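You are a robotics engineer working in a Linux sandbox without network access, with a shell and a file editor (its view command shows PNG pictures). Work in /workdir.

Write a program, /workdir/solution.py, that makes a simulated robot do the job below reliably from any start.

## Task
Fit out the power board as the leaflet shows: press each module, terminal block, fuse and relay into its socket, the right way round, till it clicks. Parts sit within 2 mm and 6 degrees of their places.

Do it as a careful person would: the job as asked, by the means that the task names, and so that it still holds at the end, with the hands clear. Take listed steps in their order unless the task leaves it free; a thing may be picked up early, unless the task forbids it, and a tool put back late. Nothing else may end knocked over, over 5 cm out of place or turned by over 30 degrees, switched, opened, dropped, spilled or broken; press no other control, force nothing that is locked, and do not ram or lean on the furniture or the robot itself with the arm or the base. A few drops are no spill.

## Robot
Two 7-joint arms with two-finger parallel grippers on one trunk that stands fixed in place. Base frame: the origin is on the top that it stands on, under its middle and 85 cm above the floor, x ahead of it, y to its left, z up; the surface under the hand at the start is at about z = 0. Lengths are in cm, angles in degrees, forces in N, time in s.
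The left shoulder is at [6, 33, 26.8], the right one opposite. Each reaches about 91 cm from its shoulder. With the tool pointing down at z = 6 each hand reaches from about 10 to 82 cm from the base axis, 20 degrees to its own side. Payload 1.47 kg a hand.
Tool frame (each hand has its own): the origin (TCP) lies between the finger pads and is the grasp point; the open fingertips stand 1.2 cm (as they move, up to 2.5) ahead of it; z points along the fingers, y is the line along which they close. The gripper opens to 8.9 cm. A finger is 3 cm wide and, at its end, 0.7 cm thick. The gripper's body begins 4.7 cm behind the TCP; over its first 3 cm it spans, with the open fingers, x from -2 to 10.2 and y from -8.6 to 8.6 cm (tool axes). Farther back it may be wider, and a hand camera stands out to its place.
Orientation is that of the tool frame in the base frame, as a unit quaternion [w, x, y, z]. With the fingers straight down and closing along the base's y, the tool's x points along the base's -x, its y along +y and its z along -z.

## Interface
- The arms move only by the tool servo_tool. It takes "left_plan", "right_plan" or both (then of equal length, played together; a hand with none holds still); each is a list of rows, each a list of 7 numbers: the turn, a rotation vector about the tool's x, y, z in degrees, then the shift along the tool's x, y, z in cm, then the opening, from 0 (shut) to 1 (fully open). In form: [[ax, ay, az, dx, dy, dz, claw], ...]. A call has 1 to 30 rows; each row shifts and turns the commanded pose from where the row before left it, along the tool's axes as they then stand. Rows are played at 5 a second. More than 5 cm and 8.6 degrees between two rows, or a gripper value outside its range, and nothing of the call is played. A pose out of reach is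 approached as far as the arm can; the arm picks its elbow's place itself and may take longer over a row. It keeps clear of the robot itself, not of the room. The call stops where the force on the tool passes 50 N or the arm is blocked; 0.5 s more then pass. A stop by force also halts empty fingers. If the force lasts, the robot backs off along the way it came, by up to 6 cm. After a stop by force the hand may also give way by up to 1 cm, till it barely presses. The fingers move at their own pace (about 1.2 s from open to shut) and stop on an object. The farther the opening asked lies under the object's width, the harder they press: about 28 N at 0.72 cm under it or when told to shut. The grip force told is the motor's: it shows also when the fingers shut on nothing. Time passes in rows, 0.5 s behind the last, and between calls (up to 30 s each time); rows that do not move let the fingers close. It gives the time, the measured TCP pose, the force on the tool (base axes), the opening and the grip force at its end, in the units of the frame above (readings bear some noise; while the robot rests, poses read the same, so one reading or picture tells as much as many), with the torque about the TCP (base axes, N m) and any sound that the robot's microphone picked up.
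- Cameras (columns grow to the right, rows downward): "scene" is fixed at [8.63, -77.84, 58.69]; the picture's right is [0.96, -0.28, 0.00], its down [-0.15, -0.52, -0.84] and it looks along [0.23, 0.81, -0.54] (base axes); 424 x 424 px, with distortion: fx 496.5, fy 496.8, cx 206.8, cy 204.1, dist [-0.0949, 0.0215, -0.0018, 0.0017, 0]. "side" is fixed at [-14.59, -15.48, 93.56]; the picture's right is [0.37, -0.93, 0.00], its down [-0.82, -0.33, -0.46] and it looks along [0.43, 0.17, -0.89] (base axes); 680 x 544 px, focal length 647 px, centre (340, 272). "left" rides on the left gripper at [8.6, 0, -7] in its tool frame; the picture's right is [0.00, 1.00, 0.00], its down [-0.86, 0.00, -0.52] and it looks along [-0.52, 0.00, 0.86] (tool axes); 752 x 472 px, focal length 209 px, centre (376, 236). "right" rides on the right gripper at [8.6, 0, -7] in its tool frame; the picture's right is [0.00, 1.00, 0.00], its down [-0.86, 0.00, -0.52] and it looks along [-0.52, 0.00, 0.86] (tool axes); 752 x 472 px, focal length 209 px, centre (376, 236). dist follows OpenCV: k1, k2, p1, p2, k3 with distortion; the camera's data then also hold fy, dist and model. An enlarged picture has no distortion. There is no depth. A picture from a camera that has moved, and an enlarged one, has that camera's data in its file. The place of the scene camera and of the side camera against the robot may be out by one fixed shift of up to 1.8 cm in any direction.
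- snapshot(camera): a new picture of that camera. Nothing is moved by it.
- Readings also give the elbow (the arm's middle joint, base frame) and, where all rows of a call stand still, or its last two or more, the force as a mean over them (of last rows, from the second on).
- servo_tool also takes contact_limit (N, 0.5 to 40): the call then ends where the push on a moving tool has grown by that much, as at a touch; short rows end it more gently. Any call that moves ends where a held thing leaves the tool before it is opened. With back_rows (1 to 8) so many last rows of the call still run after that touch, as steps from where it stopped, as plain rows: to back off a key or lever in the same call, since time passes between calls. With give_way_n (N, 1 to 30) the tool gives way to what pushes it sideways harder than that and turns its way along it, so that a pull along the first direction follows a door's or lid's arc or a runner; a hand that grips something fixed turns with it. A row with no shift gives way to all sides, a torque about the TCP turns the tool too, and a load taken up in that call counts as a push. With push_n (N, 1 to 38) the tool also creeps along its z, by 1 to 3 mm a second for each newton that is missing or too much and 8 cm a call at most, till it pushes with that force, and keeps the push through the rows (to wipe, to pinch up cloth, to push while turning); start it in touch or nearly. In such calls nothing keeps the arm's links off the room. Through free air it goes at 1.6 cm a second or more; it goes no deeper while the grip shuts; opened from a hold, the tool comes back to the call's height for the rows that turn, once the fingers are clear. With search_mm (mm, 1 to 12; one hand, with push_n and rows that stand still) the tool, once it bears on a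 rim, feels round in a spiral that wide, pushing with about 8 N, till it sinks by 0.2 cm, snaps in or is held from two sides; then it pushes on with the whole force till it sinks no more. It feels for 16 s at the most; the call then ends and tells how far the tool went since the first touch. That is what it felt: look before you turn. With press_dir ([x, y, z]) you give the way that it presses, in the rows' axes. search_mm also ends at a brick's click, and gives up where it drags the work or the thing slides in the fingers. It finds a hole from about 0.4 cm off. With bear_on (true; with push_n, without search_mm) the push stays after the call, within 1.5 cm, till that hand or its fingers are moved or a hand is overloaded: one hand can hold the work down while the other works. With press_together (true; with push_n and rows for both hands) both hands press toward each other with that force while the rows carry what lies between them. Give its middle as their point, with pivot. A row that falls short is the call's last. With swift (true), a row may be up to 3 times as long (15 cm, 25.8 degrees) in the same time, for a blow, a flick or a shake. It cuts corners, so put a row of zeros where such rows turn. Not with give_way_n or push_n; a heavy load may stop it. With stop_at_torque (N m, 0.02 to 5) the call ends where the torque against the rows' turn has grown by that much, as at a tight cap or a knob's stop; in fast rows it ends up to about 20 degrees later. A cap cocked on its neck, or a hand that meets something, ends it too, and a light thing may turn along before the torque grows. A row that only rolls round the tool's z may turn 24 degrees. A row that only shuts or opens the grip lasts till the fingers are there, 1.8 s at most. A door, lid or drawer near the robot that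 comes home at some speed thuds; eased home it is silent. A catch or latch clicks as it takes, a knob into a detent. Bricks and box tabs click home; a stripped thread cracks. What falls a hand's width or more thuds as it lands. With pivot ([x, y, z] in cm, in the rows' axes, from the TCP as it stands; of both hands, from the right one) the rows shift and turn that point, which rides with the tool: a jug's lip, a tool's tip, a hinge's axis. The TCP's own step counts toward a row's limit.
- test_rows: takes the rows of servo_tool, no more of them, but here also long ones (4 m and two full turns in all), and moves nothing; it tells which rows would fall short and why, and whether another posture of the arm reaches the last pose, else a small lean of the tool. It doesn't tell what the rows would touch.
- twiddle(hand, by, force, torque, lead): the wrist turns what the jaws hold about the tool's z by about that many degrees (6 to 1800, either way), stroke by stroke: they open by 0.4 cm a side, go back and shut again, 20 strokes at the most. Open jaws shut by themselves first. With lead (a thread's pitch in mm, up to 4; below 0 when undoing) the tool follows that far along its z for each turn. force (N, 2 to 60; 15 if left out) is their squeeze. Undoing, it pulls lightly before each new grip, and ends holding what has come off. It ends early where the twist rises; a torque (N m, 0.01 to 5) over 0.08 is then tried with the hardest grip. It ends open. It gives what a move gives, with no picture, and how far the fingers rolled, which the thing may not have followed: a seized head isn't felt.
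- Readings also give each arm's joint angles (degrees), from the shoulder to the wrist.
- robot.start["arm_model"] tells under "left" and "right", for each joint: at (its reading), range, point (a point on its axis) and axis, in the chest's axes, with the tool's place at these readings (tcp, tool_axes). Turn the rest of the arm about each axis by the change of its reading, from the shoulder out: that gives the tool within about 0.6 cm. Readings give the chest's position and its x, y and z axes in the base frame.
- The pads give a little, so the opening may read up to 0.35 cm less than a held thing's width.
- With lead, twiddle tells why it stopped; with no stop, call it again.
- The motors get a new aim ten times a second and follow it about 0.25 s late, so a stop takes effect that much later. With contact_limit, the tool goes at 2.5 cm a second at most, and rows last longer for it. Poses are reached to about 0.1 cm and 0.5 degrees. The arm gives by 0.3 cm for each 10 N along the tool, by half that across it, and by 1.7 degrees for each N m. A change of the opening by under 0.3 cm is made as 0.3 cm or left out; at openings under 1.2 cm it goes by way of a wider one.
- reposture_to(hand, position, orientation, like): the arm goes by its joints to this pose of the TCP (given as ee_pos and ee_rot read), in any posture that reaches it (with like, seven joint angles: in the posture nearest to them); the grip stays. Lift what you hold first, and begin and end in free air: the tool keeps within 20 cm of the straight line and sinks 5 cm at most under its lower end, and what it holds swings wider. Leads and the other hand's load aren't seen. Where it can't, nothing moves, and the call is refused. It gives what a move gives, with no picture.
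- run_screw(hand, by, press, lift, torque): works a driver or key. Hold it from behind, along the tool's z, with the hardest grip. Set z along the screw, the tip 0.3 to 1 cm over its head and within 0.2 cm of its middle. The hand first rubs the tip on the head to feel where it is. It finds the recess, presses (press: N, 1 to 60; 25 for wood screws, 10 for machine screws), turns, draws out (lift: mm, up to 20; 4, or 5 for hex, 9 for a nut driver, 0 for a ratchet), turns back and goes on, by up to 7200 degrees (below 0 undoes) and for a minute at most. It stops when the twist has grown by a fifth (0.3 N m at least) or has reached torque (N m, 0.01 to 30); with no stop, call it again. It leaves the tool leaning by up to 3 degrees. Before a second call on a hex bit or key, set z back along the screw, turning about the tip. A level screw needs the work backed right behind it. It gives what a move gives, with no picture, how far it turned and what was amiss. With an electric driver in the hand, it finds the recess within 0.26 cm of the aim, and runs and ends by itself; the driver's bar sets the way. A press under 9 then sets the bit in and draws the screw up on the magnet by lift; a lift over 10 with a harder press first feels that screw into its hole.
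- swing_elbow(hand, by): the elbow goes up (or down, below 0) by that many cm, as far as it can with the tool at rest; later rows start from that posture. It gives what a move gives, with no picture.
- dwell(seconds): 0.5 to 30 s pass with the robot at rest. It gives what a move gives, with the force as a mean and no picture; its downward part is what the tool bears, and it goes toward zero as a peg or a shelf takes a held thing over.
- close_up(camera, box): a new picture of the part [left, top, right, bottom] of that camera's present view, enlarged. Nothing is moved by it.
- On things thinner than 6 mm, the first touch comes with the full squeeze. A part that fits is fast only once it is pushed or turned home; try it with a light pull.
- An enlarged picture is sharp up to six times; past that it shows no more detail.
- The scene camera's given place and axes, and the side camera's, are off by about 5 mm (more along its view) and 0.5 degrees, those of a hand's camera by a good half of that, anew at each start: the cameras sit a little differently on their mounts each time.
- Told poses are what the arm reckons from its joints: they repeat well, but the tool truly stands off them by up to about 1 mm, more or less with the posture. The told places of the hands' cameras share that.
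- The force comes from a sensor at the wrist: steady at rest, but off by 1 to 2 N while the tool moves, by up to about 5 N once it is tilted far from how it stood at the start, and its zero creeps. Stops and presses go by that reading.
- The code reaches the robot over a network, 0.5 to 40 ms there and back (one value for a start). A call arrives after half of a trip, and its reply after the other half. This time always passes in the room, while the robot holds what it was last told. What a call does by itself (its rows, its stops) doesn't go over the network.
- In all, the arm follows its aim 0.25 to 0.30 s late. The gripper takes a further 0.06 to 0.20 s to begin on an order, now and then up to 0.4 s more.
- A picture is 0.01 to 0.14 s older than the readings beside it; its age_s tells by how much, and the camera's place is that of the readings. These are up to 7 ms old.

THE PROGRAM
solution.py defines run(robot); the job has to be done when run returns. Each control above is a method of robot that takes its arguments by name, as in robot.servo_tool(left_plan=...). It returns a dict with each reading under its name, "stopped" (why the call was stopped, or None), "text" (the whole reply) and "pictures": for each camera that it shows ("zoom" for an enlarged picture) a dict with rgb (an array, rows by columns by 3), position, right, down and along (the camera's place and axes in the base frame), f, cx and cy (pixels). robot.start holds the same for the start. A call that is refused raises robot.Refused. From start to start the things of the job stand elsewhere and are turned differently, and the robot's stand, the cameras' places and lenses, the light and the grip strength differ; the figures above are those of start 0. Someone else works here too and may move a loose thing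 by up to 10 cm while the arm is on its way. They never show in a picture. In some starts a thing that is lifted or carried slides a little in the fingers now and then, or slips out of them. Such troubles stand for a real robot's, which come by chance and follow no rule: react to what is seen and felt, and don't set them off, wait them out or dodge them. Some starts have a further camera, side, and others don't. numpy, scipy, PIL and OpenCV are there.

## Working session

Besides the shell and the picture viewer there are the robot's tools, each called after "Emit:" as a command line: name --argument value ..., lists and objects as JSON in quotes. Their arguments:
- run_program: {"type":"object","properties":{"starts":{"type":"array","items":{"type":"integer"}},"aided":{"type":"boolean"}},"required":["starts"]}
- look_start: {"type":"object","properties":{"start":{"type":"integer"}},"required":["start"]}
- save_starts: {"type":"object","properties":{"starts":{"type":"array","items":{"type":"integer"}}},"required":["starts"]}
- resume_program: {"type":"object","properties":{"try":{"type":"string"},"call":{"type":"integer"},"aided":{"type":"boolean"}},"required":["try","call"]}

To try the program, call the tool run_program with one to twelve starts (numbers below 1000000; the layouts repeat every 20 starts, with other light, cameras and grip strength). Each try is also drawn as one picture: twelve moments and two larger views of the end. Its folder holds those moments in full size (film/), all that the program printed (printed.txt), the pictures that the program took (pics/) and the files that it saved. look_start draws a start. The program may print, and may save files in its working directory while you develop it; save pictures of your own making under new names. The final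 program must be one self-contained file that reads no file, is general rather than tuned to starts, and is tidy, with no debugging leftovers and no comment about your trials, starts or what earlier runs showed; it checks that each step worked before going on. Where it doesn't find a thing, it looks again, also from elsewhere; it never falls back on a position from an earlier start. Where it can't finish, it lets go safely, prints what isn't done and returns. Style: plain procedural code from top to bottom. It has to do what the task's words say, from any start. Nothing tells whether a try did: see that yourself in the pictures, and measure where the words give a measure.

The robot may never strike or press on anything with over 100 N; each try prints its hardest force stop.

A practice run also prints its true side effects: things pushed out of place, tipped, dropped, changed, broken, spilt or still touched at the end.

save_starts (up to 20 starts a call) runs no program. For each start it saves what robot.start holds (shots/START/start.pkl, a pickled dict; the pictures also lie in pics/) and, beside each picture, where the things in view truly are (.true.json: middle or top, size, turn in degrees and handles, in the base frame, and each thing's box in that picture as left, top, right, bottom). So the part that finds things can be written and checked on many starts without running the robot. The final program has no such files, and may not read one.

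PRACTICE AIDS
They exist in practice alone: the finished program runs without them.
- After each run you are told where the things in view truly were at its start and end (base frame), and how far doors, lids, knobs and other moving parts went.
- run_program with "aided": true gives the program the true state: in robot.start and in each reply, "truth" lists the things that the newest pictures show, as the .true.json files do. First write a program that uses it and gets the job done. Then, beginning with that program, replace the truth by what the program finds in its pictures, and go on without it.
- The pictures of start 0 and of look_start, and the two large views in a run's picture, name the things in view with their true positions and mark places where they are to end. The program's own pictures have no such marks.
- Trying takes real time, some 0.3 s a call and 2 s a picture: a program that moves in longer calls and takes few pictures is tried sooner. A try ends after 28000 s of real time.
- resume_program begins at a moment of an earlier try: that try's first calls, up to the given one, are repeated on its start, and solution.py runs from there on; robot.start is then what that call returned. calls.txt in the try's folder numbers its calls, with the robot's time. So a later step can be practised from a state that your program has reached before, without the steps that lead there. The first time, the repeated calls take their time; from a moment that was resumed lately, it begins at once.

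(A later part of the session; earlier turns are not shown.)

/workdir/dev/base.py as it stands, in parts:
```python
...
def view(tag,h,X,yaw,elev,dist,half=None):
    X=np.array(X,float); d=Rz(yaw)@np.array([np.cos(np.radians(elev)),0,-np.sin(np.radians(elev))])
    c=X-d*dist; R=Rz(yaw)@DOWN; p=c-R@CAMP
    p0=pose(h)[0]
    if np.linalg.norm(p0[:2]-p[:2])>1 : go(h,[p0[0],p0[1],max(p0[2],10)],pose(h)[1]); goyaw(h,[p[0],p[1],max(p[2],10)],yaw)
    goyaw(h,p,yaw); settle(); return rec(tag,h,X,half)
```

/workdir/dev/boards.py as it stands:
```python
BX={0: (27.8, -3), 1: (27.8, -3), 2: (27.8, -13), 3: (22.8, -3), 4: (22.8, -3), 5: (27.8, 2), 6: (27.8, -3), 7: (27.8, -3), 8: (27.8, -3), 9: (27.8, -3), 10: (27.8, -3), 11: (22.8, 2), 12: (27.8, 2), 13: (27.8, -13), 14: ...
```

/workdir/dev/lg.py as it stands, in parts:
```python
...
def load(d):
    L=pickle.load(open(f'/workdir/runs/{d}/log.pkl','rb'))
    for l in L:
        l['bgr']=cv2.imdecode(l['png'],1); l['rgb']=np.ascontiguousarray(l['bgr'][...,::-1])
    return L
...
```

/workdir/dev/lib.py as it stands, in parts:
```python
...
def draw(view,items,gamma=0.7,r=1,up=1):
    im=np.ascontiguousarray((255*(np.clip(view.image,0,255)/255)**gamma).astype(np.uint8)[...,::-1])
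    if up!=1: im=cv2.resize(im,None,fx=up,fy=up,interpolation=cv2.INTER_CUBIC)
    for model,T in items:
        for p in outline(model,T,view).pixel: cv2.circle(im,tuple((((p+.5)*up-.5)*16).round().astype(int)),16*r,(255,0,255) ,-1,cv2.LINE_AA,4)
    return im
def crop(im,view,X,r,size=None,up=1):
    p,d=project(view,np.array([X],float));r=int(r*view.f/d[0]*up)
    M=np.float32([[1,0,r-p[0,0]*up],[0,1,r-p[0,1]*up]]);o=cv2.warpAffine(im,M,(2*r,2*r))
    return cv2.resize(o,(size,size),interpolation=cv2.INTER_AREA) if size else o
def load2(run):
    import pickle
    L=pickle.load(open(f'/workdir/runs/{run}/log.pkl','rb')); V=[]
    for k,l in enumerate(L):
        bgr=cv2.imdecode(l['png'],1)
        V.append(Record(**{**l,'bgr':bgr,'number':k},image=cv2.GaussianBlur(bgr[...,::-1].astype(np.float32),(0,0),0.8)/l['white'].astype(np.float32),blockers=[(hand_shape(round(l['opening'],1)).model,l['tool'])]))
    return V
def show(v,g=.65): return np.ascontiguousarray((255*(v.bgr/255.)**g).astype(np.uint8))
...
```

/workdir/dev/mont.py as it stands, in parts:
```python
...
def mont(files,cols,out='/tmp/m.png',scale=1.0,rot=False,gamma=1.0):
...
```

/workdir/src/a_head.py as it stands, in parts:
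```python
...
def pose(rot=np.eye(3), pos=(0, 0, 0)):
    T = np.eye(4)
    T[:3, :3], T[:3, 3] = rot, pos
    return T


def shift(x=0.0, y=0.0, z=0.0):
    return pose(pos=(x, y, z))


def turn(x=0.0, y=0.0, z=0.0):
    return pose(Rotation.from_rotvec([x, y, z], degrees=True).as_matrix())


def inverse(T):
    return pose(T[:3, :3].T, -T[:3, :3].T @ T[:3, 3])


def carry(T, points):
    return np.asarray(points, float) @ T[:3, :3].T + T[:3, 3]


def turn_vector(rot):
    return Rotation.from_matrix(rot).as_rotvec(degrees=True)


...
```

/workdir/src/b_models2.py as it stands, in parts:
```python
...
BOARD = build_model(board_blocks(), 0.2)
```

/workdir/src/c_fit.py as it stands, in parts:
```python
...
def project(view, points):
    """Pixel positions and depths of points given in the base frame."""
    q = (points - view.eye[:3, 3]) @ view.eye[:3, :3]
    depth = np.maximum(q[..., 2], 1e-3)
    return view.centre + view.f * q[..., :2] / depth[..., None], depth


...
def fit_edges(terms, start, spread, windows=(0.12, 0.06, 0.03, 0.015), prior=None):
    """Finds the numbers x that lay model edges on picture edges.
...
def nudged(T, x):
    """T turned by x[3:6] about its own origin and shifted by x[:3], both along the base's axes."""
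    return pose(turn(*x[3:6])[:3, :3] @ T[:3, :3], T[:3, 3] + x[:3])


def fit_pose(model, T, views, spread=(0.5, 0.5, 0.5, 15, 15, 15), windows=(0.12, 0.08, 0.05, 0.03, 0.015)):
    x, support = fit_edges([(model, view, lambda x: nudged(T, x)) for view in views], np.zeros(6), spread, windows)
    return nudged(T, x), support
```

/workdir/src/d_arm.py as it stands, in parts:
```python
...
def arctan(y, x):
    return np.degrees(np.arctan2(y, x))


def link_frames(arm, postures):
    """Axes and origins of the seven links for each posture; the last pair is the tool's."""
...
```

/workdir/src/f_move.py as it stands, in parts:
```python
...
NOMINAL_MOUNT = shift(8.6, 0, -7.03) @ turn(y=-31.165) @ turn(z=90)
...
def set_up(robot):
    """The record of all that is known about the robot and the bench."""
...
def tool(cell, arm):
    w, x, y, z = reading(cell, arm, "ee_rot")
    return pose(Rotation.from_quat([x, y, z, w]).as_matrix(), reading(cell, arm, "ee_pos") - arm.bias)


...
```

```bash
cd /workdir && cat src/g_board.py mk.sh dev/lib.py dev/devlog.py dev/x2.py dev/t_board.py dev/mont.py dev/xbase.py dev/boards.py
```

```text
# ---------------------------------------------------------------- finding the board, and how each camera sits on its hand

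MAP_SCALE = 8


def chroma(image):
    """Colour without brightness."""
    level = image.mean(-1, keepdims=True)
    return (image - level) / (level + 12)


def top_view(view, height, corner, size, scale):
    """The picture laid onto a level plane (rows along x, columns along y), and where it shows that plane."""
    xs, ys = np.meshgrid(*(corner[k] + np.arange(int(size[k] * scale)) / scale for k in (0, 1)), indexing="ij")
    points = np.stack([xs, ys, np.full(xs.shape, height)], -1)
    coarse = points[::4, ::4]
    unseen = hidden(view, coarse.reshape(-1, 3)).reshape(coarse.shape[:2]).astype(np.uint8)
    unseen = cv2.resize(cv2.dilate(unseen, np.ones((3, 3))), xs.shape[::-1], interpolation=cv2.INTER_NEAREST)
    return sample(view.image, project(view, points)[0]), unseen == 0


def board_in(view):
    """The board's pose in a picture from above and how well the picture confirms it."""
    corner, scale, reach = np.array([-5.0, -60.0]), 3, 42
    image, seen = top_view(view, -TABLE, corner, (75, 120), scale)
    green = np.where(seen, np.clip(chroma(image) @ [-0.5, 1, -0.5], 0, 0.2) - 0.1, 0).astype(np.float32)
    grid = np.stack([*np.meshgrid(*[np.arange(-reach, reach + 1) / scale] * 2, indexing="ij"), np.full((2 * reach + 1,) * 2, 5.0)], -1)
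    box = first_hit(BOARD, grid.reshape(-1, 3), np.broadcast_to([0, 0, -1.0], (grid.size // 3, 3)))[0].reshape(grid.shape[:2])
    rim = (box < 0) & (cv2.dilate((box >= 0).astype(np.uint8), np.ones((11, 11))) > 0)
    pattern = ((box == 0).astype(np.float32) - rim - 0.5 * (box > 0)).astype(np.float32)
    yaws = np.arange(0, 360, 5.0)
    match = np.array([cv2.filter2D(green, -1, cv2.warpAffine(pattern, cv2.getRotationMatrix2D((reach, reach), yaw, 1), pattern.shape),
                                   borderType=cv2.BORDER_CONSTANT) for yaw in yaws])
    fits = []
    for _ in range(3):
        k, row, column = np.unravel_index(match.argmax(), match.shape)
        match[:, max(row - 30, 0):row + 30, max(column - 30, 0):column + 30] = -np.inf
        guess = shift(*corner + np.array([row, column]) / scale, -TABLE) @ turn(z=yaws[k])
        fits += [fit_pose(BOARD, guess @ turn(z=yaw), [view], (1, 1, 0.6, 0.3, 0.3, 4), (0.8, 0.5, 0.3, 0.2, 0.1)) for yaw in (0, 180)]
    return max(fits, key=lambda fit: fit[1])


def set_white(arm, view):
    """Takes the camera's colour cast from the bright part of a picture of the bench."""
    colours = view.image[::4, ::4].reshape(-1, 3)
    level = colours.mean(1)
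    bright = (level > np.percentile(level, 45)) & (colours.max(1) < 245)
    cast = np.median(colours[bright] / level[bright, None], axis=0)
    arm.white = arm.white * cast
    view.image /= cast


def find_board(cell):
    arm = cell.arms[0]
    for hand in cell.arms:
        T = tool(cell, hand)
        if T[2, 3] < hand.shoulder[2] + 3:
            glide(cell, hand, shift(z=hand.shoulder[2] + 3 - T[2, 3]) @ T)
    park(cell, arm.other)
    for x, y in ((28, -6), (28, 8), (26, -20), (34, 0), (20, -8)):
        if visit(cell, arm, [shift(x, y, 28) @ DOWN]):
            settle(cell)
            view = look(cell, arm, (x, y, 0), 24)
            set_white(arm, view)
            board, support = board_in(view)
            if support > 0.3:
                cell.board, cell.bench = board, bench_solids(board)
                return
    raise Setback("the power board is not to be seen")


def calibrate(cell, arm):
    """Looks at the board from several sides to learn how the camera sits, and how this arm's readings are offset."""
    park(cell, arm.other)
    middle, views = cell.board[:3, 3], []
    for yaw, sideways, forward in ((0, 0, 0), (0, 0, 32), (0, 28, -18), (90, 0, 30), (90, 0, -25), (180, 0, -28), (180, 25, 10)):
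        axes = turn(z=arm.side * yaw) @ DOWN @ turn(x=arm.side * sideways) @ turn(y=forward)
        if visit(cell, arm, [shift(*middle) @ axes @ shift(*-arm.mount[:3, 3] - [-4, 0, distance]) for distance in (22, 25)]):
            settle(cell)
            if not views:
                set_white(arm, look(cell, arm, middle, 20))
            views.append(look(cell, arm, middle, 8))
    guess = shift(*middle) @ turn(z=arctan(cell.board[1, 0], cell.board[0, 0]))

    def mount(x):
        return arm.mount @ pose(turn(*x[9:])[:3, :3], x[6:9])

    terms = [(BOARD, view, lambda x, view=view: view.eye @ inverse(view.tool @ mount(x)) @ nudged(guess, x)) for view in views]
    x, support = fit_edges(terms, np.zeros(12), [0.6, 0.6, 0.6, 0, 0, 2] + [0.5] * 6, (0.6, 0.4, 0.3, 0.2, 0.12, 0.06, 0.03))
    if len(views) < 4 or support < 0.3:
        raise Setback(f"the {arm.name} camera does not get a clear look at the board")
    arm.mount, arm.calibrated = mount(x), True
    if arm.other.calibrated:
        arm.bias = arm.bias + x[:3]
    else:
        cell.board = nudged(guess, x)
        cell.bench = bench_solids(cell.board)
#!/bin/bash
# usage: mk.sh [dev files to append]
cd /workdir; cat src/[a-z]_*.py > solution.py; for f in "$@"; do echo >> solution.py; cat dev/$f >> solution.py; done; python3 -m py_compile solution.py && wc -l solution.py
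import sys,glob
for _f in sorted(glob.glob('/workdir/src/[a-y]_*.py')): exec(compile(open(_f).read(),_f,'exec'))
np.set_printoptions(precision=3,suppress=True,linewidth=200)
def mkview(l,C=None,M=None):
    if C is None: C,M=l['position'],np.array([l['right'],l['down'],l['along']])
    M=Rotation.from_matrix(M).as_matrix()
    return Record(image=cv2.GaussianBlur(l['rgb'].astype(np.float32),(0,0),0.8),eye=pose(M.T,C),f=l['f'],centre=np.array([l['cx'],l['cy']])-0.5,blockers=[])
def draw(view,items,gamma=0.7,r=1,up=1):
    im=np.ascontiguousarray((255*(np.clip(view.image,0,255)/255)**gamma).astype(np.uint8)[...,::-1])
    if up!=1: im=cv2.resize(im,None,fx=up,fy=up,interpolation=cv2.INTER_CUBIC)
    for model,T in items:
        for p in outline(model,T,view).pixel: cv2.circle(im,tuple((((p+.5)*up-.5)*16).round().astype(int)),16*r,(255,0,255) ,-1,cv2.LINE_AA,4)
    return im
def crop(im,view,X,r,size=None,up=1):
    p,d=project(view,np.array([X],float));r=int(r*view.f/d[0]*up)
    M=np.float32([[1,0,r-p[0,0]*up],[0,1,r-p[0,1]*up]]);o=cv2.warpAffine(im,M,(2*r,2*r))
    return cv2.resize(o,(size,size),interpolation=cv2.INTER_AREA) if size else o
def load2(run):
    import pickle
    L=pickle.load(open(f'/workdir/runs/{run}/log.pkl','rb')); V=[]
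    for k,l in enumerate(L):
        bgr=cv2.imdecode(l['png'],1)
        V.append(Record(**{**l,'bgr':bgr,'number':k},image=cv2.GaussianBlur(bgr[...,::-1].astype(np.float32),(0,0),0.8)/l['white'].astype(np.float32),blockers=[(hand_shape(round(l['opening'],1)).model,l['tool'])]))
    return V
def show(v,g=.65): return np.ascontiguousarray((255*(v.bgr/255.)**g).astype(np.uint8))
def wires(im,v,solids,col=(0,255,0)):
    for r in solids:
        T=pose(r[:9].reshape(3,3),r[9:12]); h=r[12:15]+r[15]
        c=np.array(list(itertools.product(*zip(-h,h))),float)
        for i in range(8):
            for j in (1,2,4):
                if not i&j:
                    p,d=project(v,carry(T,np.linspace(c[i],c[i|j],30)))
                    for k in range(29):
                        if min(d[k],d[k+1])>2 and abs(p[k:k+2]).max()<5000: cv2.line(im,tuple(p[k].round().astype(int)),tuple(p[k+1].round().astype(int)),col,1,cv2.LINE_AA)
import pickle,time
np.set_printoptions(precision=2,suppress=True,linewidth=200)
LOG=[]; TAG=['']
_look=look
def look(cell,arm,target,half):
    real=cell.robot; got={}
    class Spy:
        start=real.start
        def close_up(self,**k): got['r']=real.close_up(**k); return got['r']
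    cell.robot=Spy()
    try: v=_look(cell,arm,target,half)
    finally: cell.robot=real
    p=got['r']['pictures']['zoom']; import sys
    v.number=len(LOG)
    LOG.append(dict(tag=TAG[0],caller=sys._getframe(1).f_code.co_name,hand=arm.name,t=cell.now['t'],png=cv2.imencode('.png',p['rgb'][...,::-1])[1],tool=v.tool,eye=v.eye,f=v.f,centre=v.centre,white=arm.white.copy(),opening=arm.opening,target=np.array(target),
        truth=got['r'].get('truth'),mount=arm.mount.copy(),bias=arm.bias.copy(),board=cell.board,other=(tool(cell,arm.other),arm.other.opening,reading(cell,arm.other,'joint angles')),joints=reading(cell,arm,'joint angles')))
    return v
_follow=follow
def follow(cell,arm,route):
    t=cell.now['t']; q=[reading(cell,arm,'joint angles')]+list(route); want=sum(0.9+abs(a-b).max()/52 for a,b in zip(q,q[1:]))
    ok=_follow(cell,arm,route)
    if not ok or len(route)>1 or cell.now['t']-t>want+1.5: print('   route',arm.name,'ok',ok,'legs',len(route),'took %.1f want %.1f'%(cell.now['t']-t,want),'at t',t,'' if ok else (str(cell.refusal)[:200],q))
    return ok
def save_log(): pickle.dump(LOG,open('log.pkl','wb'))
NAMES=['controller module','driver module','large terminal block','small terminal block','red blade fuse','blue blade fuse','yellow blade fuse','plug-in relay']
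def run(robot):
    try:
        cell=set_up(robot); find_board(cell); print('board',cell.board[:3,3])
        truth=robot.start['truth']; truth=truth['things'] if isinstance(truth,dict) else truth
        for arm in cell.arms:
            TAG[0]='calib'
            if not arm.calibrated and arm.other.calibrated: park(cell,arm.other)
            calibrate(cell,arm); M=inverse(NOMINAL_MOUNT)@arm.mount
            print(arm.name,'t',cell.now['t'],cell.board[:3,3],'bias',arm.bias,'mount',M[:3,3],turn_vector(M[:3,:3]))
            TAG[0]='survey'
            for y in (11,30):
                X=carry(cell.board,(0,arm.side*y,TABLE))
                if visit(cell,arm,[shift(x,X[1],28)@DOWN@turn(y=8) for x in(21,23,25)]):
                    settle(cell)
                    for x in (10,X[0]+2): v=look(cell,arm,(x,X[1],0),11.5)
            for t in truth:
                if t['name'] in NAMES and (NAMES.index(t['name'])>3)==(arm.side==1):
                    X=np.array(t['centre']); TAG[0]=t['name']+str(t['centre']); n=0
                    b0=arctan(X[1]-arm.shoulder[1],X[0]-arm.shoulder[0])
                    for b in (-120,0,120):
                        for db,slant,dist in((0,32,20),(25,32,20),(-25,32,20),(0,20,22),(50,25,22),(-50,25,22)):
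                            if visit(cell,arm,viewing_poses(arm,X,b0+b+db,slant,dist),worst=5): settle(cell); look(cell,arm,X,3); n+=1; break
                    if n<3: print(t['name'],'views',n)
    finally: save_log()
from lib import *
import pickle,time
from boards import BX
for k in range(20):
    s=pickle.load(open(f'/workdir/shots/{k}/start.pkl','rb'))
    cell=set_up(Record(start=s))
    for arm in cell.arms:
        v=mkview(s['pictures'][arm.name]); v.blockers=[(hand_shape(8.9).model,tool(cell,arm))]; set_white(arm,v)
        t=time.time();B,sup=board_in(v); print(k,arm.name,arm.white,arm.eye_bias,B[:3,3]-[*BX[k],2.08],round(arctan(B[1,0],B[0,0]),1),round(sup,2),round(time.time()-t,2))
import sys,cv2,numpy as np
def mont(files,cols,out='/tmp/m.png',scale=1.0,rot=False,gamma=1.0):
    ims=[cv2.imread(f) if isinstance(f,str) else f for f in files]
    ims=[cv2.resize(i,None,fx=scale,fy=scale,interpolation=cv2.INTER_AREA) for i in ims]
    if rot: ims=[i[::-1,::-1] for i in ims]
    H=max(i.shape[0] for i in ims);W=max(i.shape[1] for i in ims)
    rows=(len(ims)+cols-1)//cols
    M=np.zeros((rows*H,cols*W,3),np.uint8)
    for k,i in enumerate(ims): M[k//cols*H:k//cols*H+i.shape[0],k%cols*W:k%cols*W+i.shape[1]]=i
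    if gamma!=1: M=(255*(M/255.)**gamma).astype(np.uint8)
    cv2.imwrite(out,M)
if __name__=='__main__':
    import argparse
    a=argparse.ArgumentParser();a.add_argument('f',nargs='+');a.add_argument('-c',type=int,default=2);a.add_argument('-s',type=float,default=1);a.add_argument('-r',action='store_true');a.add_argument('-g',type=float,default=1);a.add_argument('-o',default='/tmp/m.png')
    a=a.parse_args(); mont(a.f,a.c,a.o,a.s,a.r,a.g)
import pickle,time
np.set_printoptions(precision=2,suppress=True,linewidth=200)
MOUNT=pose(Rotation.from_matrix(np.array([[0,1,0],[-0.8557,0,-0.5175],[-0.5175,0,0.8557]]).T).as_matrix(),[8.6,0,-7.03])
J=Record(); LOG=[]
def xinit(robot):
    J.r=robot; J.now=robot.start; J.arm={}; J.claw={}
    for h in HANDS:
        m=robot.start['arm_model'][h]
        J.arm[h]=Record(shoulder=np.array(m['point'][1])+[0,0,26.8],signs=np.array([m['axis'][0][2],1]*4)[:7]); J.claw[h]=1.0
def xtool(h):
    q=J.now[h+'_ee_rot']; return pose(Rotation.from_quat([*q[1:],q[0]]).as_matrix(),J.now[h+'_ee_pos'])
def xrows(A,B,claw,step=4.0):
    d,a=apart(A,B); n=int(max(1,np.ceil(d/step),np.ceil(a/8))); rv=turn_vector(A[:3,:3].T@B[:3,:3])/n; R=A[:3,:3]; rows=[]
    for i in range(n):
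        rows.append([float(v) for v in (*rv,*(R.T@(B[:3,3]-A[:3,3])/n),claw)]); R=R@turn(*rv)[:3,:3]
    return rows
def xglide(h,T,step=4.0,**kw):
    rows=xrows(xtool(h),T,J.claw[h],step)
    for i in range(0,len(rows),30): J.now=J.r.servo_tool(**{h+'_plan':rows[i:i+30]},**kw)
    return J.now
def xgrip(h,w):
    J.claw[h]=min(1,w/8.89); J.now=J.r.servo_tool(**{h+'_plan':[[0,0,0,0,0,0,J.claw[h]]]}); return J.now
def xbest(h,T):
    P=postures_for(J.arm[h],T)
    if not len(P): return None
    a,o=link_frames(J.arm[h],P); q=np.array(J.now[h+'_joint angles'])
    margin=np.minimum(P-JOINT_LOW,JOINT_HIGH-P)
    return P[(-o[2][:,2]+abs(P-q).max(1)*0.05+np.maximum(0,25-margin).sum(1)*.5).argmin()]
def xtravel(h,T,verbose=True):
    q=xbest(h,T); t=J.now['t']; q0=np.array(J.now[h+'_joint angles'])
    if q is None: print('no ik',h,T[:3,3]); return False
    r=Rotation.from_matrix(T[:3,:3]).as_quat()
    try: J.now=J.r.reposture_to(hand=h,position=[float(v) for v in T[:3,3]],orientation=[float(v) for v in (r[3],*r[:3])],like=[float(v) for v in q])
    except J.r.Refused as e: print('refused',h,T[:3,3],q,e); return False
    if verbose: print(h,'dt %.1f'%(J.now['t']-t),'maxdq %.0f'%abs(q-q0).max(),'err',np.array(apart(xtool(h),T)),'qerr',np.array(J.now[h+'_joint angles'])-q,J.now['stopped'])
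    return True
def xrec(tag,cam,X=None,half=None,**extra):
    if X is None: p=J.r.snapshot(camera=cam)['pictures'][cam]
    else:
        E=xtool(cam)@MOUNT; q=carry(inverse(E),X); u=376+209*q[0]/q[2]; v=236+209*q[1]/q[2]
        z=min(6,max(1,236/(209*half/q[2]))); w,hh=376/z,236/z; u=np.clip(u,w,752-w); v=np.clip(v,hh,472-hh)
        p=J.r.close_up(camera=cam,box=[float(u-w),float(v-hh),float(u+w),float(v+hh)])['pictures']['zoom']
    d={k:v for k,v in p.items() if k!='rgb'}; d['png']=cv2.imencode('.png',p['rgb'][...,::-1])[1]
    d.update(tag=tag,hand=cam,X=X,state={k:v for k,v in J.now.items() if k not in('pictures','text')},**extra); LOG.append(d); return d
def xsettle(): J.now=J.r.dwell(seconds=0.5)
def xsave(): pickle.dump(LOG,open('log.pkl','wb'))
def frame(z,x,p):
    z=unit(np.array(z,float)); x=np.array(x,float); x=unit(x-x@z*z); return pose(np.array([x,np.cross(z,x),z]).T,p)
BX={0: (27.8, -3), 1: (27.8, -3), 2: (27.8, -13), 3: (22.8, -3), 4: (22.8, -3), 5: (27.8, 2), 6: (27.8, -3), 7: (27.8, -3), 8: (27.8, -3), 9: (27.8, -3), 10: (27.8, -3), 11: (22.8, 2), 12: (27.8, 2), 13: (27.8, -13), 14: (27.8, -3), 15: (27.8, -3), 16: (27.8, -3), 17: (27.8, -13), 18: (22.8, -8), 19: (22.8, -8)}
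```

View /workdir/start0/pics/000_side.png

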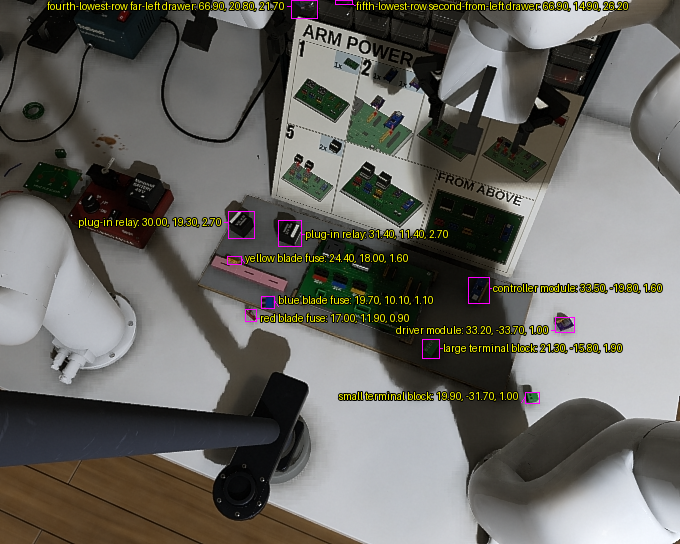

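```bash
cd /workdir/dev && cat > t_cal.py <<'E'
from lib import *
import time,sys
from boards import BX
def cal(views,mount0,guess):
    def mount(x): return mount0 @ pose(turn(*x[9:])[:3, :3], x[6:9])
    terms = [(BOARD, view, lambda x, view=view: view.eye @ inverse(view.tool @ mount(x)) @ nudged(guess, x)) for view in views]
    x, support = fit_edges(terms, np.zeros(12), [0.6, 0.6, 0.6, 0, 0, 2] + [0.5] * 6, (0.6, 0.4, 0.3, 0.2, 0.12, 0.06, 0.03))
    return x,support,[t[2](x) for t in terms]
for k in range(21,31):
    V=load2(f'009_start{k}')
    for h in('right','left'):
        vs=[v for v in V if v.tag=='calib' and v.hand==h][1:]
        B=vs[0].board; guess=shift(*B[:3,3])@turn(z=arctan(B[1,0],B[0,0]))
        t=time.time();x,s,P=cal(vs,NOMINAL_MOUNT,guess)
        print(k,h,len(vs),(B[:3,3]-[*BX[k%20],2.08]).round(2),(B[:3,3]+x[:3]-[*BX[k%20],2.08]).round(2),x[5:].round(2),round(s,2),round(time.time()-t,1))
E
python3 t_cal.py
```

```text
21 right 6 [-0.4  -0.23  0.68] [ 0.04 -0.01  0.02] [ 0.04  0.01  0.02  0.74 -0.07  0.33  0.13] 0.72 0.4
21 left 6 [ 0.04 -0.01  0.02] [0.04 0.01 0.02] [-0.24 -0.07 -0.04  0.11  0.01 -0.35  0.18] 0.63 0.4
22 right 6 [ 0.52  0.11 -0.49] [ 0.   -0.03  0.04] [ 0.18 -0.28 -0.01 -0.75  0.25  0.29 -0.  ] 0.65 0.5
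22 left 6 [ 0.   -0.03  0.04] [ 0.02 -0.05  0.06] [ 0.04  0.09  0.19 -0.38 -0.34  0.19 -0.46] 0.65 0.4
23 right 6 [-0.45 -0.2   0.39] [ 0.06 -0.05  0.02] [ 0.3  -0.03  0.27  0.63  0.    0.41 -0.19] 0.69 0.4
23 left 6 [ 0.06 -0.05  0.02] [ 0.04 -0.01  0.04] [-0.13 -0.32  0.07 -0.47  0.21  0.37  0.04] 0.63 0.5
24 right 6 [0.09 0.12 0.41] [ 0.05  0.   -0.02] [ 0.16 -0.06 -0.03  0.42  0.28 -0.01 -0.16] 0.61 0.5
24 left 6 [ 0.05  0.   -0.02] [0.08 0.09 0.03] [ 0.1  -0.01  0.28  0.63  0.25  0.2  -0.14] 0.7 0.5
25 right 6 [-0.02 -0.02  0.27] [0.04 0.01 0.05] [ 0.06 -0.05  0.03  0.29  0.2   0.25 -0.03] 0.66 0.5
25 left 6 [0.04 0.01 0.05] [-0.18 -0.05 -0.  ] [-1.44  0.29  0.74  0.06  1.68 -0.68  0.02] 0.37 0.5
26 right 6 [ 0.08  0.21 -0.32] [ 0.07 -0.02  0.05] [ 0.62 -0.27  0.2  -0.38  0.04  0.35 -0.42] 0.59 0.5
26 left 6 [ 0.07 -0.02  0.05] [-0.03 -0.08 -0.02] [-0.77  0.1  -0.06 -0.02 -0.23  0.04  0.13] 0.67 0.4
27 right 6 [-0.31 -0.24  0.63] [-0.   -0.02  0.06] [-0.41  0.16 -0.04  0.6  -0.05 -0.04  0.47] 0.58 0.4
27 left 6 [-0.   -0.02  0.06] [ 0.08 -0.07  0.06] [ 0.04  0.09  0.06 -0.51  0.07 -0.22  0.15] 0.63 0.5
28 right 6 [0.02 0.07 0.01] [ 0.04  0.02 -0.01] [ 0.2  -0.09  0.13  0.03  0.13  0.2  -0.09] 0.6 0.4
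28 left 6 [ 0.04  0.02 -0.01] [ 0.07 -0.   -0.01] [ 0.18 -0.07 -0.19  0.33 -0.24 -0.12 -0.07] 0.7 0.4
29 right 6 [-0.5   0.17  0.32] [-0.33  0.04  0.04] [-0.67 -0.18 -0.03  0.28 -0.14 -0.16  0.7 ] 0.35 0.5
29 left 6 [-0.33  0.04  0.04] [ 0.03 -0.02  0.04] [ 0.98 -0.31  0.11 -0.21 -0.23 -0.11 -0.13] 0.67 0.5
30 right 6 [ 0.23 -0.03  0.02] [ 0.12 -0.07  0.07] [ 0.36 -0.15 -0.02 -0.08  0.12  0.39 -0.16] 0.57 0.5
30 left 6 [ 0.12 -0.07  0.07] [ 0.   -0.02  0.04] [-0.45 -0.3   0.14 -0.02 -0.21 -0.05  0.2 ] 0.71 0.4
```

```bash
cd /workdir/dev && cat > t_cal.py <<'E'
from lib import *
import time,sys
from boards import BX
from mont import mont
def cal(views,mount0,guess,W,x0):
    def mount(x): return mount0 @ pose(turn(*x[9:])[:3, :3], x[6:9])
    terms = [(BOARD, view, lambda x, view=view: view.eye @ inverse(view.tool @ mount(x)) @ nudged(guess, x)) for view in views]
    x, support = fit_edges(terms, x0, [0.6, 0.6, 0.6, 0, 0, 2] + [0.5] * 6, W,prior=np.zeros(12))
    return x,support,[t[2](x) for t in terms]
rng=np.random.default_rng(0)
for k,h in((25,'left'),(29,'right'),(30,'right'),(26,'right')):
    V=load2(f'009_start{k}')
    vs=[v for v in V if v.tag=='calib' and v.hand==h][1:]
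    B=vs[0].board; guess=shift(*B[:3,3])@turn(z=arctan(B[1,0],B[0,0]))
    for W in((0.6,0.6,0.5,0.4,0.3,0.3,0.2,0.2,0.12,0.12,0.06,0.06,0.03),(1,.8,0.6,0.6,0.5,0.4,0.3,0.3,0.2,0.2,0.12,0.12,0.06,0.06,0.03)):
        x,s,P=cal(vs,NOMINAL_MOUNT,guess,W,np.zeros(12))
        print(k,h,(B[:3,3]+x[:3]-[*BX[k%20],2.08]).round(2),x[5:].round(2),round(s,2),[round(fit_pose(BOARD,p,[v],np.ones(6)*1e-3,(0.03,))[1],2) for p,v in zip(P,vs)])
    if k==25: mont([draw(v,[(BOARD,p)]) for v,p in zip(vs,P)],3,scale=.7)
E
python3 t_cal.py
```

```text
25 left [-0.19 -0.04  0.05] [-1.87  0.16  0.78 -0.01  1.68 -0.57  0.39] 0.39 [np.float64(0.24), np.float64(0.47), np.float64(0.23), np.float64(0.46), np.float64(0.24), np.float64(0.61)]
25 left [-0.19 -0.04  0.05] [-1.87  0.16  0.78 -0.01  1.68 -0.57  0.4 ] 0.39 [np.float64(0.24), np.float64(0.47), np.float64(0.23), np.float64(0.46), np.float64(0.24), np.float64(0.61)]
29 right [0.04 0.03 0.06] [ 0.22 -0.16  0.27  0.47 -0.18  0.14 -0.19] 0.72 [np.float64(0.8), np.float64(0.76), np.float64(0.72), np.float64(0.66), np.float64(0.64), np.float64(0.71)]
29 right [0.04 0.03 0.06] [ 0.22 -0.16  0.27  0.47 -0.18  0.14 -0.19] 0.72 [np.float64(0.8), np.float64(0.76), np.float64(0.72), np.float64(0.66), np.float64(0.64), np.float64(0.71)]
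30 right [ 0.12 -0.07  0.07] [ 0.35 -0.14 -0.04 -0.1   0.06  0.37 -0.15] 0.57 [np.float64(0.8), np.float64(0.32), np.float64(0.28), np.float64(0.65), np.float64(0.67), np.float64(0.62)]
30 right [ 0.12 -0.07  0.07] [ 0.35 -0.14 -0.04 -0.1   0.06  0.37 -0.15] 0.57 [np.float64(0.8), np.float64(0.32), np.float64(0.28), np.float64(0.65), np.float64(0.67), np.float64(0.62)]
26 right [ 0.07 -0.03  0.05] [ 0.61 -0.27  0.19 -0.38  0.04  0.34 -0.41] 0.59 [np.float64(0.74), np.float64(0.51), np.float64(0.49), np.float64(0.55), np.float64(0.52), np.float64(0.63)]
26 right [ 0.07 -0.03  0.05] [ 0.61 -0.27  0.19 -0.38  0.04  0.34 -0.41] 0.59 [np.float64(0.74), np.float64(0.51), np.float64(0.49), np.float64(0.55), np.float64(0.52), np.float64(0.63)]
```

View /tmp/m.png

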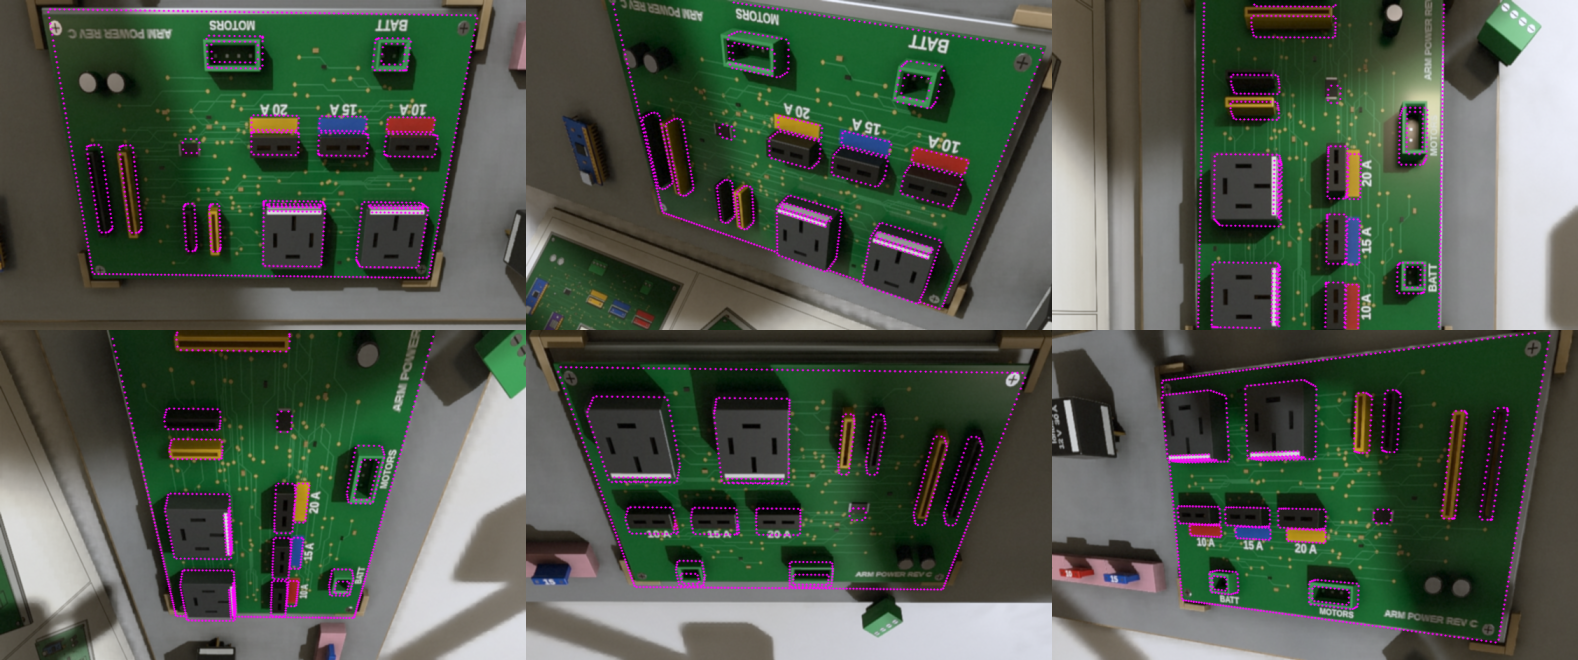

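```bash
cd /workdir/dev && cat > t_cal2.py <<'E'
from lib import *
import time,sys
from boards import BX
from scipy.optimize import least_squares
pts=np.array([[x,y,z] for x in(-5,5) for y in(-7,7) for z in (0,)],float)
for k in range(21,31):
  V=load2(f'009_start{k}')
  for h in('right','left'):
    vs=[v for v in V if v.tag=='calib' and v.hand==h][1:]
    B=shift(*BX[k%20],2.1)
    F=[fit_pose(BOARD,B,[v],(1,1,1,2,2,2),(.8,.6,.5,.4,.3,.2,.12,.06,.03)) for v in vs]
    obs=[project(v,carry(f[0],pts))[0] for v,f in zip(vs,F)]
    def res(x,use):
        M=NOMINAL_MOUNT@pose(turn(*x[9:])[:3,:3],x[6:9]); o=[]
        for i in use:
            v=vs[i]; w=Record(eye=v.tool@M,f=v.f,centre=v.centre); p,d=project(w,carry(nudged(B,x*[1,1,1,0,0,1,1,1,1,1,1,1]),pts)); o.append((p-obs[i])*d[:,None]/v.f)
        return np.r_[np.ravel(o)/0.03,x/0.5]
    r=least_squares(res,np.zeros(12),args=(range(len(vs)),))
    e=abs(res(r.x,range(len(vs)))[:-12]).reshape(len(vs),-1).max(1)*.03
    print(k,h,np.array([f[1] for f in F]).round(2),'err',e.round(2),r.x[[0,1,2,5]].round(2))
    if e.max()>.15:
        for v,f in zip(vs,F): print('     ',v.joints,(f[0][:3,3]-B[:3,3]).round(2),turn_vector(f[0][:3,:3]).round(2),v.t)
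E
python3 t_cal2.py
```

```text
21 right [0.82 0.83 0.76 0.69 0.69 0.76] err [0.02 0.03 0.02 0.02 0.03 0.03] [ 0.05 -0.   -0.03 -0.14]
21 left [0.75 0.75 0.54 0.64 0.66 0.64] err [0.03 0.03 0.04 0.03 0.03 0.04] [ 0.03  0.01  0.02 -0.16]
22 right [0.71 0.78 0.6  0.68 0.66 0.58] err [0.03 0.01 0.03 0.02 0.02 0.03] [-0.   -0.03  0.03 -0.03]
22 left [0.78 0.74 0.55 0.61 0.64 0.63] err [0.01 0.02 0.02 0.02 0.01 0.03] [ 0.02 -0.05  0.04  0.02]
23 right [0.83 0.78 0.68 0.65 0.62 0.7 ] err [0.02 0.01 0.02 0.03 0.03 0.03] [ 0.06 -0.04 -0.   -0.02]
23 left [0.75 0.76 0.56 0.66 0.6  0.63] err [0.04 0.03 0.05 0.06 0.04 0.03] [ 0.05 -0.01  0.03 -0.27]
24 right [0.75 0.71 0.6  0.58 0.59 0.57] err [0.03 0.02 0.05 0.03 0.06 0.03] [ 0.06  0.01 -0.05 -0.28]
24 left [0.82 0.82 0.64 0.75 0.64 0.75] err [0.02 0.02 0.04 0.03 0.05 0.03] [ 0.08  0.1   0.01 -0.29]
25 right [0.77 0.85 0.64 0.62 0.61 0.62] err [0.03 0.02 0.04 0.01 0.04 0.03] [0.04 0.02 0.02 0.23]
25 left [0.82 0.81 0.65 0.71 0.66 0.71] err [0.22 0.17 0.18 0.16 0.14 0.17] [-0.12 -0.1   0.05 -0.37]
      [ -12.6  -19.4   58.1  131.6   18.7   60.5 -145.7] [-0.   -0.09 -0.05] [-0.06 -0.16 -0.07] 77.6
      [ -22.7  -34.6   39.7  161.8 -106.4  -42.8  -34.9] [-0.29 -0.18  0.07] [-0.39  0.13 -0.18] 82.6
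      [ -74.7  -27.7   75.8  155.1 -109.5  -62.4   36.4] [-0.08 -0.21  0.17] [-0.4   0.14 -0.11] 85.8
      [ -2.3  20.1  71.9 114.9 -26.6  85.3  -9. ] [-0.19  0.02 -0.28] [ 0.17  0.18 -0.28] 93.5
      [-27.2  17.8  72.8 114.3   3.4  79.9  46.6] [-0.1  -0.06 -0.24] [-0.06 -0.06 -0.21] 96.4
      [ 13.5  22.5  69.3 117.8 -32.7  82.5  96.5] [-0.12  0.11 -0.29] [ 0.09  0.3  -0.25] 99.2
26 right [0.79 0.74 0.61 0.62 0.59 0.65] err [0.05 0.04 0.04 0.03 0.05 0.03] [ 0.07 -0.01  0.05  0.21]
26 left [0.78 0.81 0.58 0.69 0.67 0.7 ] err [0.03 0.02 0.04 0.02 0.04 0.03] [-0.03 -0.09 -0.01  0.09]
27 right [0.75 0.68 0.53 0.52 0.57 0.59] err [0.02 0.04 0.05 0.04 0.04 0.05] [ 0.   -0.01  0.04 -0.31]
27 left [0.75 0.77 0.56 0.65 0.66 0.67] err [0.03 0.02 0.08 0.02 0.04 0.06] [ 0.08 -0.08  0.04  0.11]
28 right [0.75 0.72 0.61 0.59 0.6  0.57] err [0.04 0.02 0.05 0.02 0.03 0.03] [ 0.04  0.03 -0.05 -0.03]
28 left [0.82 0.82 0.62 0.73 0.71 0.72] err [0.02 0.03 0.02 0.03 0.02 0.01] [ 0.07 -0.   -0.04  0.26]
29 right [0.81 0.77 0.74 0.67 0.69 0.75] err [0.02 0.02 0.02 0.01 0.02 0.03] [0.04 0.03 0.03 0.08]
29 left [0.79 0.78 0.6  0.73 0.7  0.7 ] err [0.03 0.03 0.05 0.02 0.05 0.02] [ 0.04 -0.02  0.02  0.31]
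30 right [0.81 0.88 0.71 0.66 0.69 0.67] err [0.06 0.1  0.06 0.06 0.03 0.02] [ 0.09 -0.07  0.02  0.49]
30 left [0.82 0.83 0.59 0.7  0.68 0.7 ] err [0.02 0.01 0.02 0.02 0.02 0.01] [-0.   -0.01  0.02 -0.04]
```

```bash
cd /workdir/dev && cat > t_cal3.py <<'E'
from lib import *
import time,sys,pickle
from boards import BX
from scipy.optimize import least_squares
pts=np.array([[x,y,z] for x in(-5,5) for y in(-7,7) for z in (0,)],float)
cell=set_up(Record(start=pickle.load(open('/workdir/shots/0/start.pkl','rb'))))
def fk(arm,q):
    a,o=link_frames(arm,q); return pose(a[6][0],o[6][0])
for k in range(21,31):
  V=load2(f'009_start{k}')
  for arm in cell.arms:
    h=arm.name
    vs=[v for v in V if v.tag=='calib' and v.hand==h][1:]
    B=shift(*BX[k%20],2.1)
    F=[fit_pose(BOARD,B,[v],(1,1,1,2,2,2),(.8,.6,.5,.4,.3,.2,.12,.06,.03)) for v in vs]
    obs=[project(v,carry(f[0],pts))[0] for v,f in zip(vs,F)]
    def res(x,sb,sj):
        M=NOMINAL_MOUNT@pose(turn(*x[9:12])[:3,:3],x[6:9]); o=[]
        for i,v in enumerate(vs):
            T=fk(arm,v.joints+x[12:])@inverse(fk(arm,v.joints))@v.tool
            w=Record(eye=T@M,f=v.f,centre=v.centre); p,d=project(w,carry(nudged(B,x*([1,1,1,0,0,1]+[1]*13)),pts)); o.append((p-obs[i])*d[:,None]/v.f)
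        return np.r_[np.ravel(o)/0.02,x[:6]/sb,x[6:12]/0.4,x[12:]/sj]
    out=[]
    for sb,sj in((.5,1e-4),(.5,.1),(.01,.1)):
        r=least_squares(res,np.zeros(19),args=(sb,sj))
        e=res(r.x,sb,sj)[:-19]*.02
        out.append('rms %.3f max %.2f'%(e.std(),abs(e).max()))
    print(k,h,out,r.x[12:].round(2),r.x[6:12].round(2))
E
python3 t_cal3.py
```

```text
21 right ['rms 0.016 max 0.03', 'rms 0.013 max 0.03', 'rms 0.013 max 0.03'] [ 0.09 -0.04  0.02  0.02 -0.02  0.03 -0.  ] [ 0.01  0.03  0.76 -0.07  0.32  0.15]
21 left ['rms 0.017 max 0.04', 'rms 0.016 max 0.04', 'rms 0.017 max 0.04'] [ 0.09 -0.04 -0.04  0.06  0.01 -0.04  0.  ] [-0.1  -0.11  0.06 -0.18 -0.16 -0.13]
22 right ['rms 0.015 max 0.03', 'rms 0.010 max 0.02', 'rms 0.011 max 0.02'] [ 0.08 -0.06 -0.02 -0.01 -0.03  0.    0.  ] [-0.25 -0.08 -0.74  0.14  0.15  0.16]
22 left ['rms 0.012 max 0.03', 'rms 0.011 max 0.02', 'rms 0.013 max 0.03'] [ 0.02  0.02 -0.02  0.05 -0.   -0.02  0.02] [ 0.12  0.24 -0.37 -0.26  0.05 -0.3 ]
23 right ['rms 0.015 max 0.03', 'rms 0.010 max 0.03', 'rms 0.013 max 0.03'] [ 0.1   0.03 -0.01  0.    0.02 -0.   -0.02] [-0.09  0.24  0.6  -0.1   0.52 -0.01]
23 left ['rms 0.023 max 0.06', 'rms 0.015 max 0.04', 'rms 0.018 max 0.04'] [-0.02  0.05  0.07  0.01  0.02 -0.    0.02] [-0.28  0.01 -0.52  0.05  0.3  -0.12]
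24 right ['rms 0.019 max 0.06', 'rms 0.016 max 0.05', 'rms 0.017 max 0.06'] [ 0.12 -0.02 -0.02  0.04 -0.02  0.03 -0.02] [-0.07 -0.03  0.36  0.19  0.06 -0.24]
24 left ['rms 0.019 max 0.05', 'rms 0.012 max 0.03', 'rms 0.016 max 0.03'] [ 0.05  0.02  0.1  -0.06  0.03  0.02  0.03] [-0.04  0.22  0.6   0.12  0.35 -0.3 ]
25 right ['rms 0.016 max 0.04', 'rms 0.012 max 0.03', 'rms 0.012 max 0.03'] [ 0.02 -0.04  0.02  0.07  0.02 -0.01  0.02] [ 0.02 -0.03  0.26  0.04 -0.03  0.3 ]
25 left ['rms 0.105 max 0.22', 'rms 0.013 max 0.03', 'rms 0.013 max 0.03'] [-0.24 -0.04  0.33 -0.23 -0.17  0.3   0.02] [-0.04  0.07 -0.02  0.03  0.22 -0.23]
26 right ['rms 0.024 max 0.05', 'rms 0.013 max 0.03', 'rms 0.019 max 0.04'] [-0.02 -0.01  0.15 -0.   -0.01  0.04  0.01] [-0.2   0.05 -0.46 -0.34 -0.08  0.18]
26 left ['rms 0.018 max 0.04', 'rms 0.015 max 0.04', 'rms 0.016 max 0.04'] [ 0.02 -0.09 -0.09  0.11 -0.   -0.03 -0.  ] [ 0.07 -0.02 -0.06 -0.24  0.1   0.11]
27 right ['rms 0.024 max 0.05', 'rms 0.018 max 0.05', 'rms 0.020 max 0.04'] [ 0.13  0.04 -0.09 -0.03 -0.06  0.01  0.01] [0.11 0.01 0.65 0.07 0.12 0.32]
27 left ['rms 0.023 max 0.08', 'rms 0.014 max 0.05', 'rms 0.015 max 0.05'] [ 0.14 -0.06 -0.06  0.16 -0.02 -0.04  0.  ] [ 0.02  0.01 -0.54 -0.09  0.   -0.07]
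28 right ['rms 0.018 max 0.05', 'rms 0.013 max 0.03', 'rms 0.014 max 0.03'] [ 0.05 -0.03 -0.05  0.05  0.03  0.03 -0.01] [-0.07  0.06 -0.05 -0.12  0.14 -0.1 ]
28 left ['rms 0.014 max 0.03', 'rms 0.007 max 0.02', 'rms 0.007 max 0.02'] [ 0.1   0.   -0.02 -0.   -0.01  0.05 -0.01] [-0.09 -0.1   0.33 -0.08 -0.12  0.06]
29 right ['rms 0.011 max 0.03', 'rms 0.005 max 0.01', 'rms 0.006 max 0.01'] [-0.04  0.11  0.03  0.01  0.01  0.01 -0.01] [-0.18  0.29  0.44 -0.17  0.13 -0.02]
29 left ['rms 0.018 max 0.05', 'rms 0.013 max 0.03', 'rms 0.014 max 0.04'] [ 0.1   0.02 -0.05  0.03 -0.04 -0.02 -0.  ] [-0.37  0.19 -0.22 -0.08 -0.05  0.07]
30 right ['rms 0.037 max 0.09', 'rms 0.010 max 0.02', 'rms 0.010 max 0.02'] [ 0.02  0.    0.19 -0.    0.02  0.02  0.02] [-0.03 -0.09 -0.08  0.01 -0.05  0.24]
30 left ['rms 0.010 max 0.02', 'rms 0.010 max 0.02', 'rms 0.010 max 0.02'] [-0.01  0.02 -0.01  0.01  0.01 -0.01 -0.01] [-0.3   0.13 -0.02 -0.23 -0.01  0.13]
```

```bash
cd /workdir
cd dev && cat > sheet.py <<'E'
from lib import *
from mont import mont
import sys
name=sys.argv[1]; ims=[]
for k in range(21,31):
    V=load2(f'009_start{k}')
    for v in V:
        if v.tag.startswith(name): ims.append(crop(show(v,.8),v,v.target,float(sys.argv[2]),150))
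mont(ims,12)
E
python3 sheet.py plug-in 3.2
```

```text
(no output)
```

View /tmp/m.png

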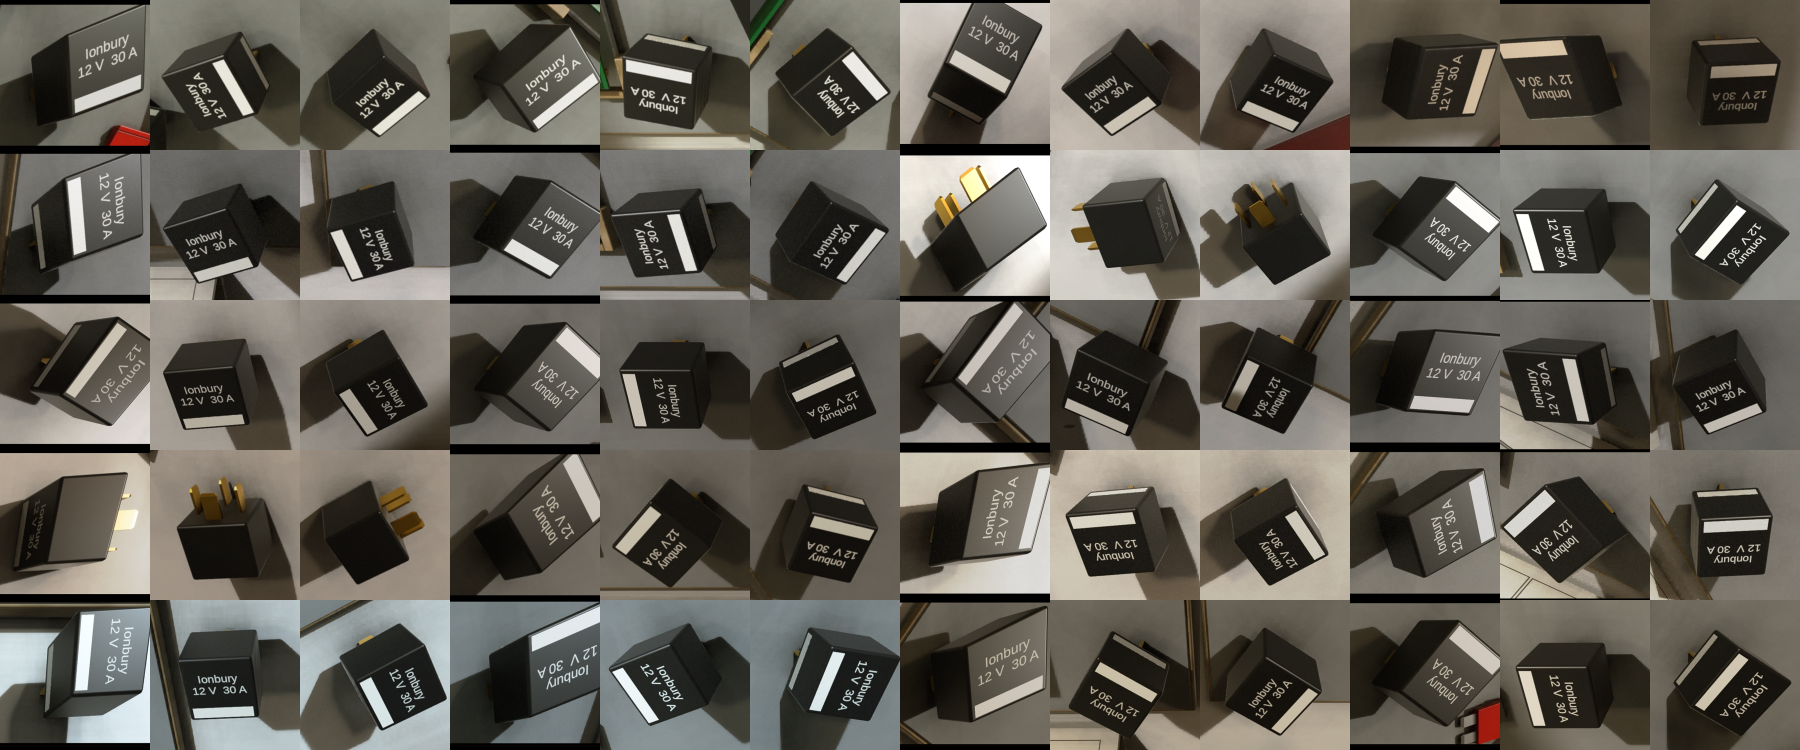

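```bash
cd /workdir/dev && cat > sheet.py <<'E'
from lib import *
from mont import mont
import sys
ims=[]
for k in range(21,31):
    V=load2(f'009_start{k}')
    for name in sys.argv[2:]:
      c=[crop(show(v,.8),v,v.target,float(sys.argv[1]),130) for v in V if v.tag.startswith(name)]
      ims+=(c+[c[0]*0]*3)[:3]
mont(ims,3*len(sys.argv[2:])*(2 if len(sys.argv)<5 else 1))
E
python3 sheet.py 1.7 red blue yellow driver; cp /tmp/m.png /tmp/m2.png
```

```text
(no output)
```

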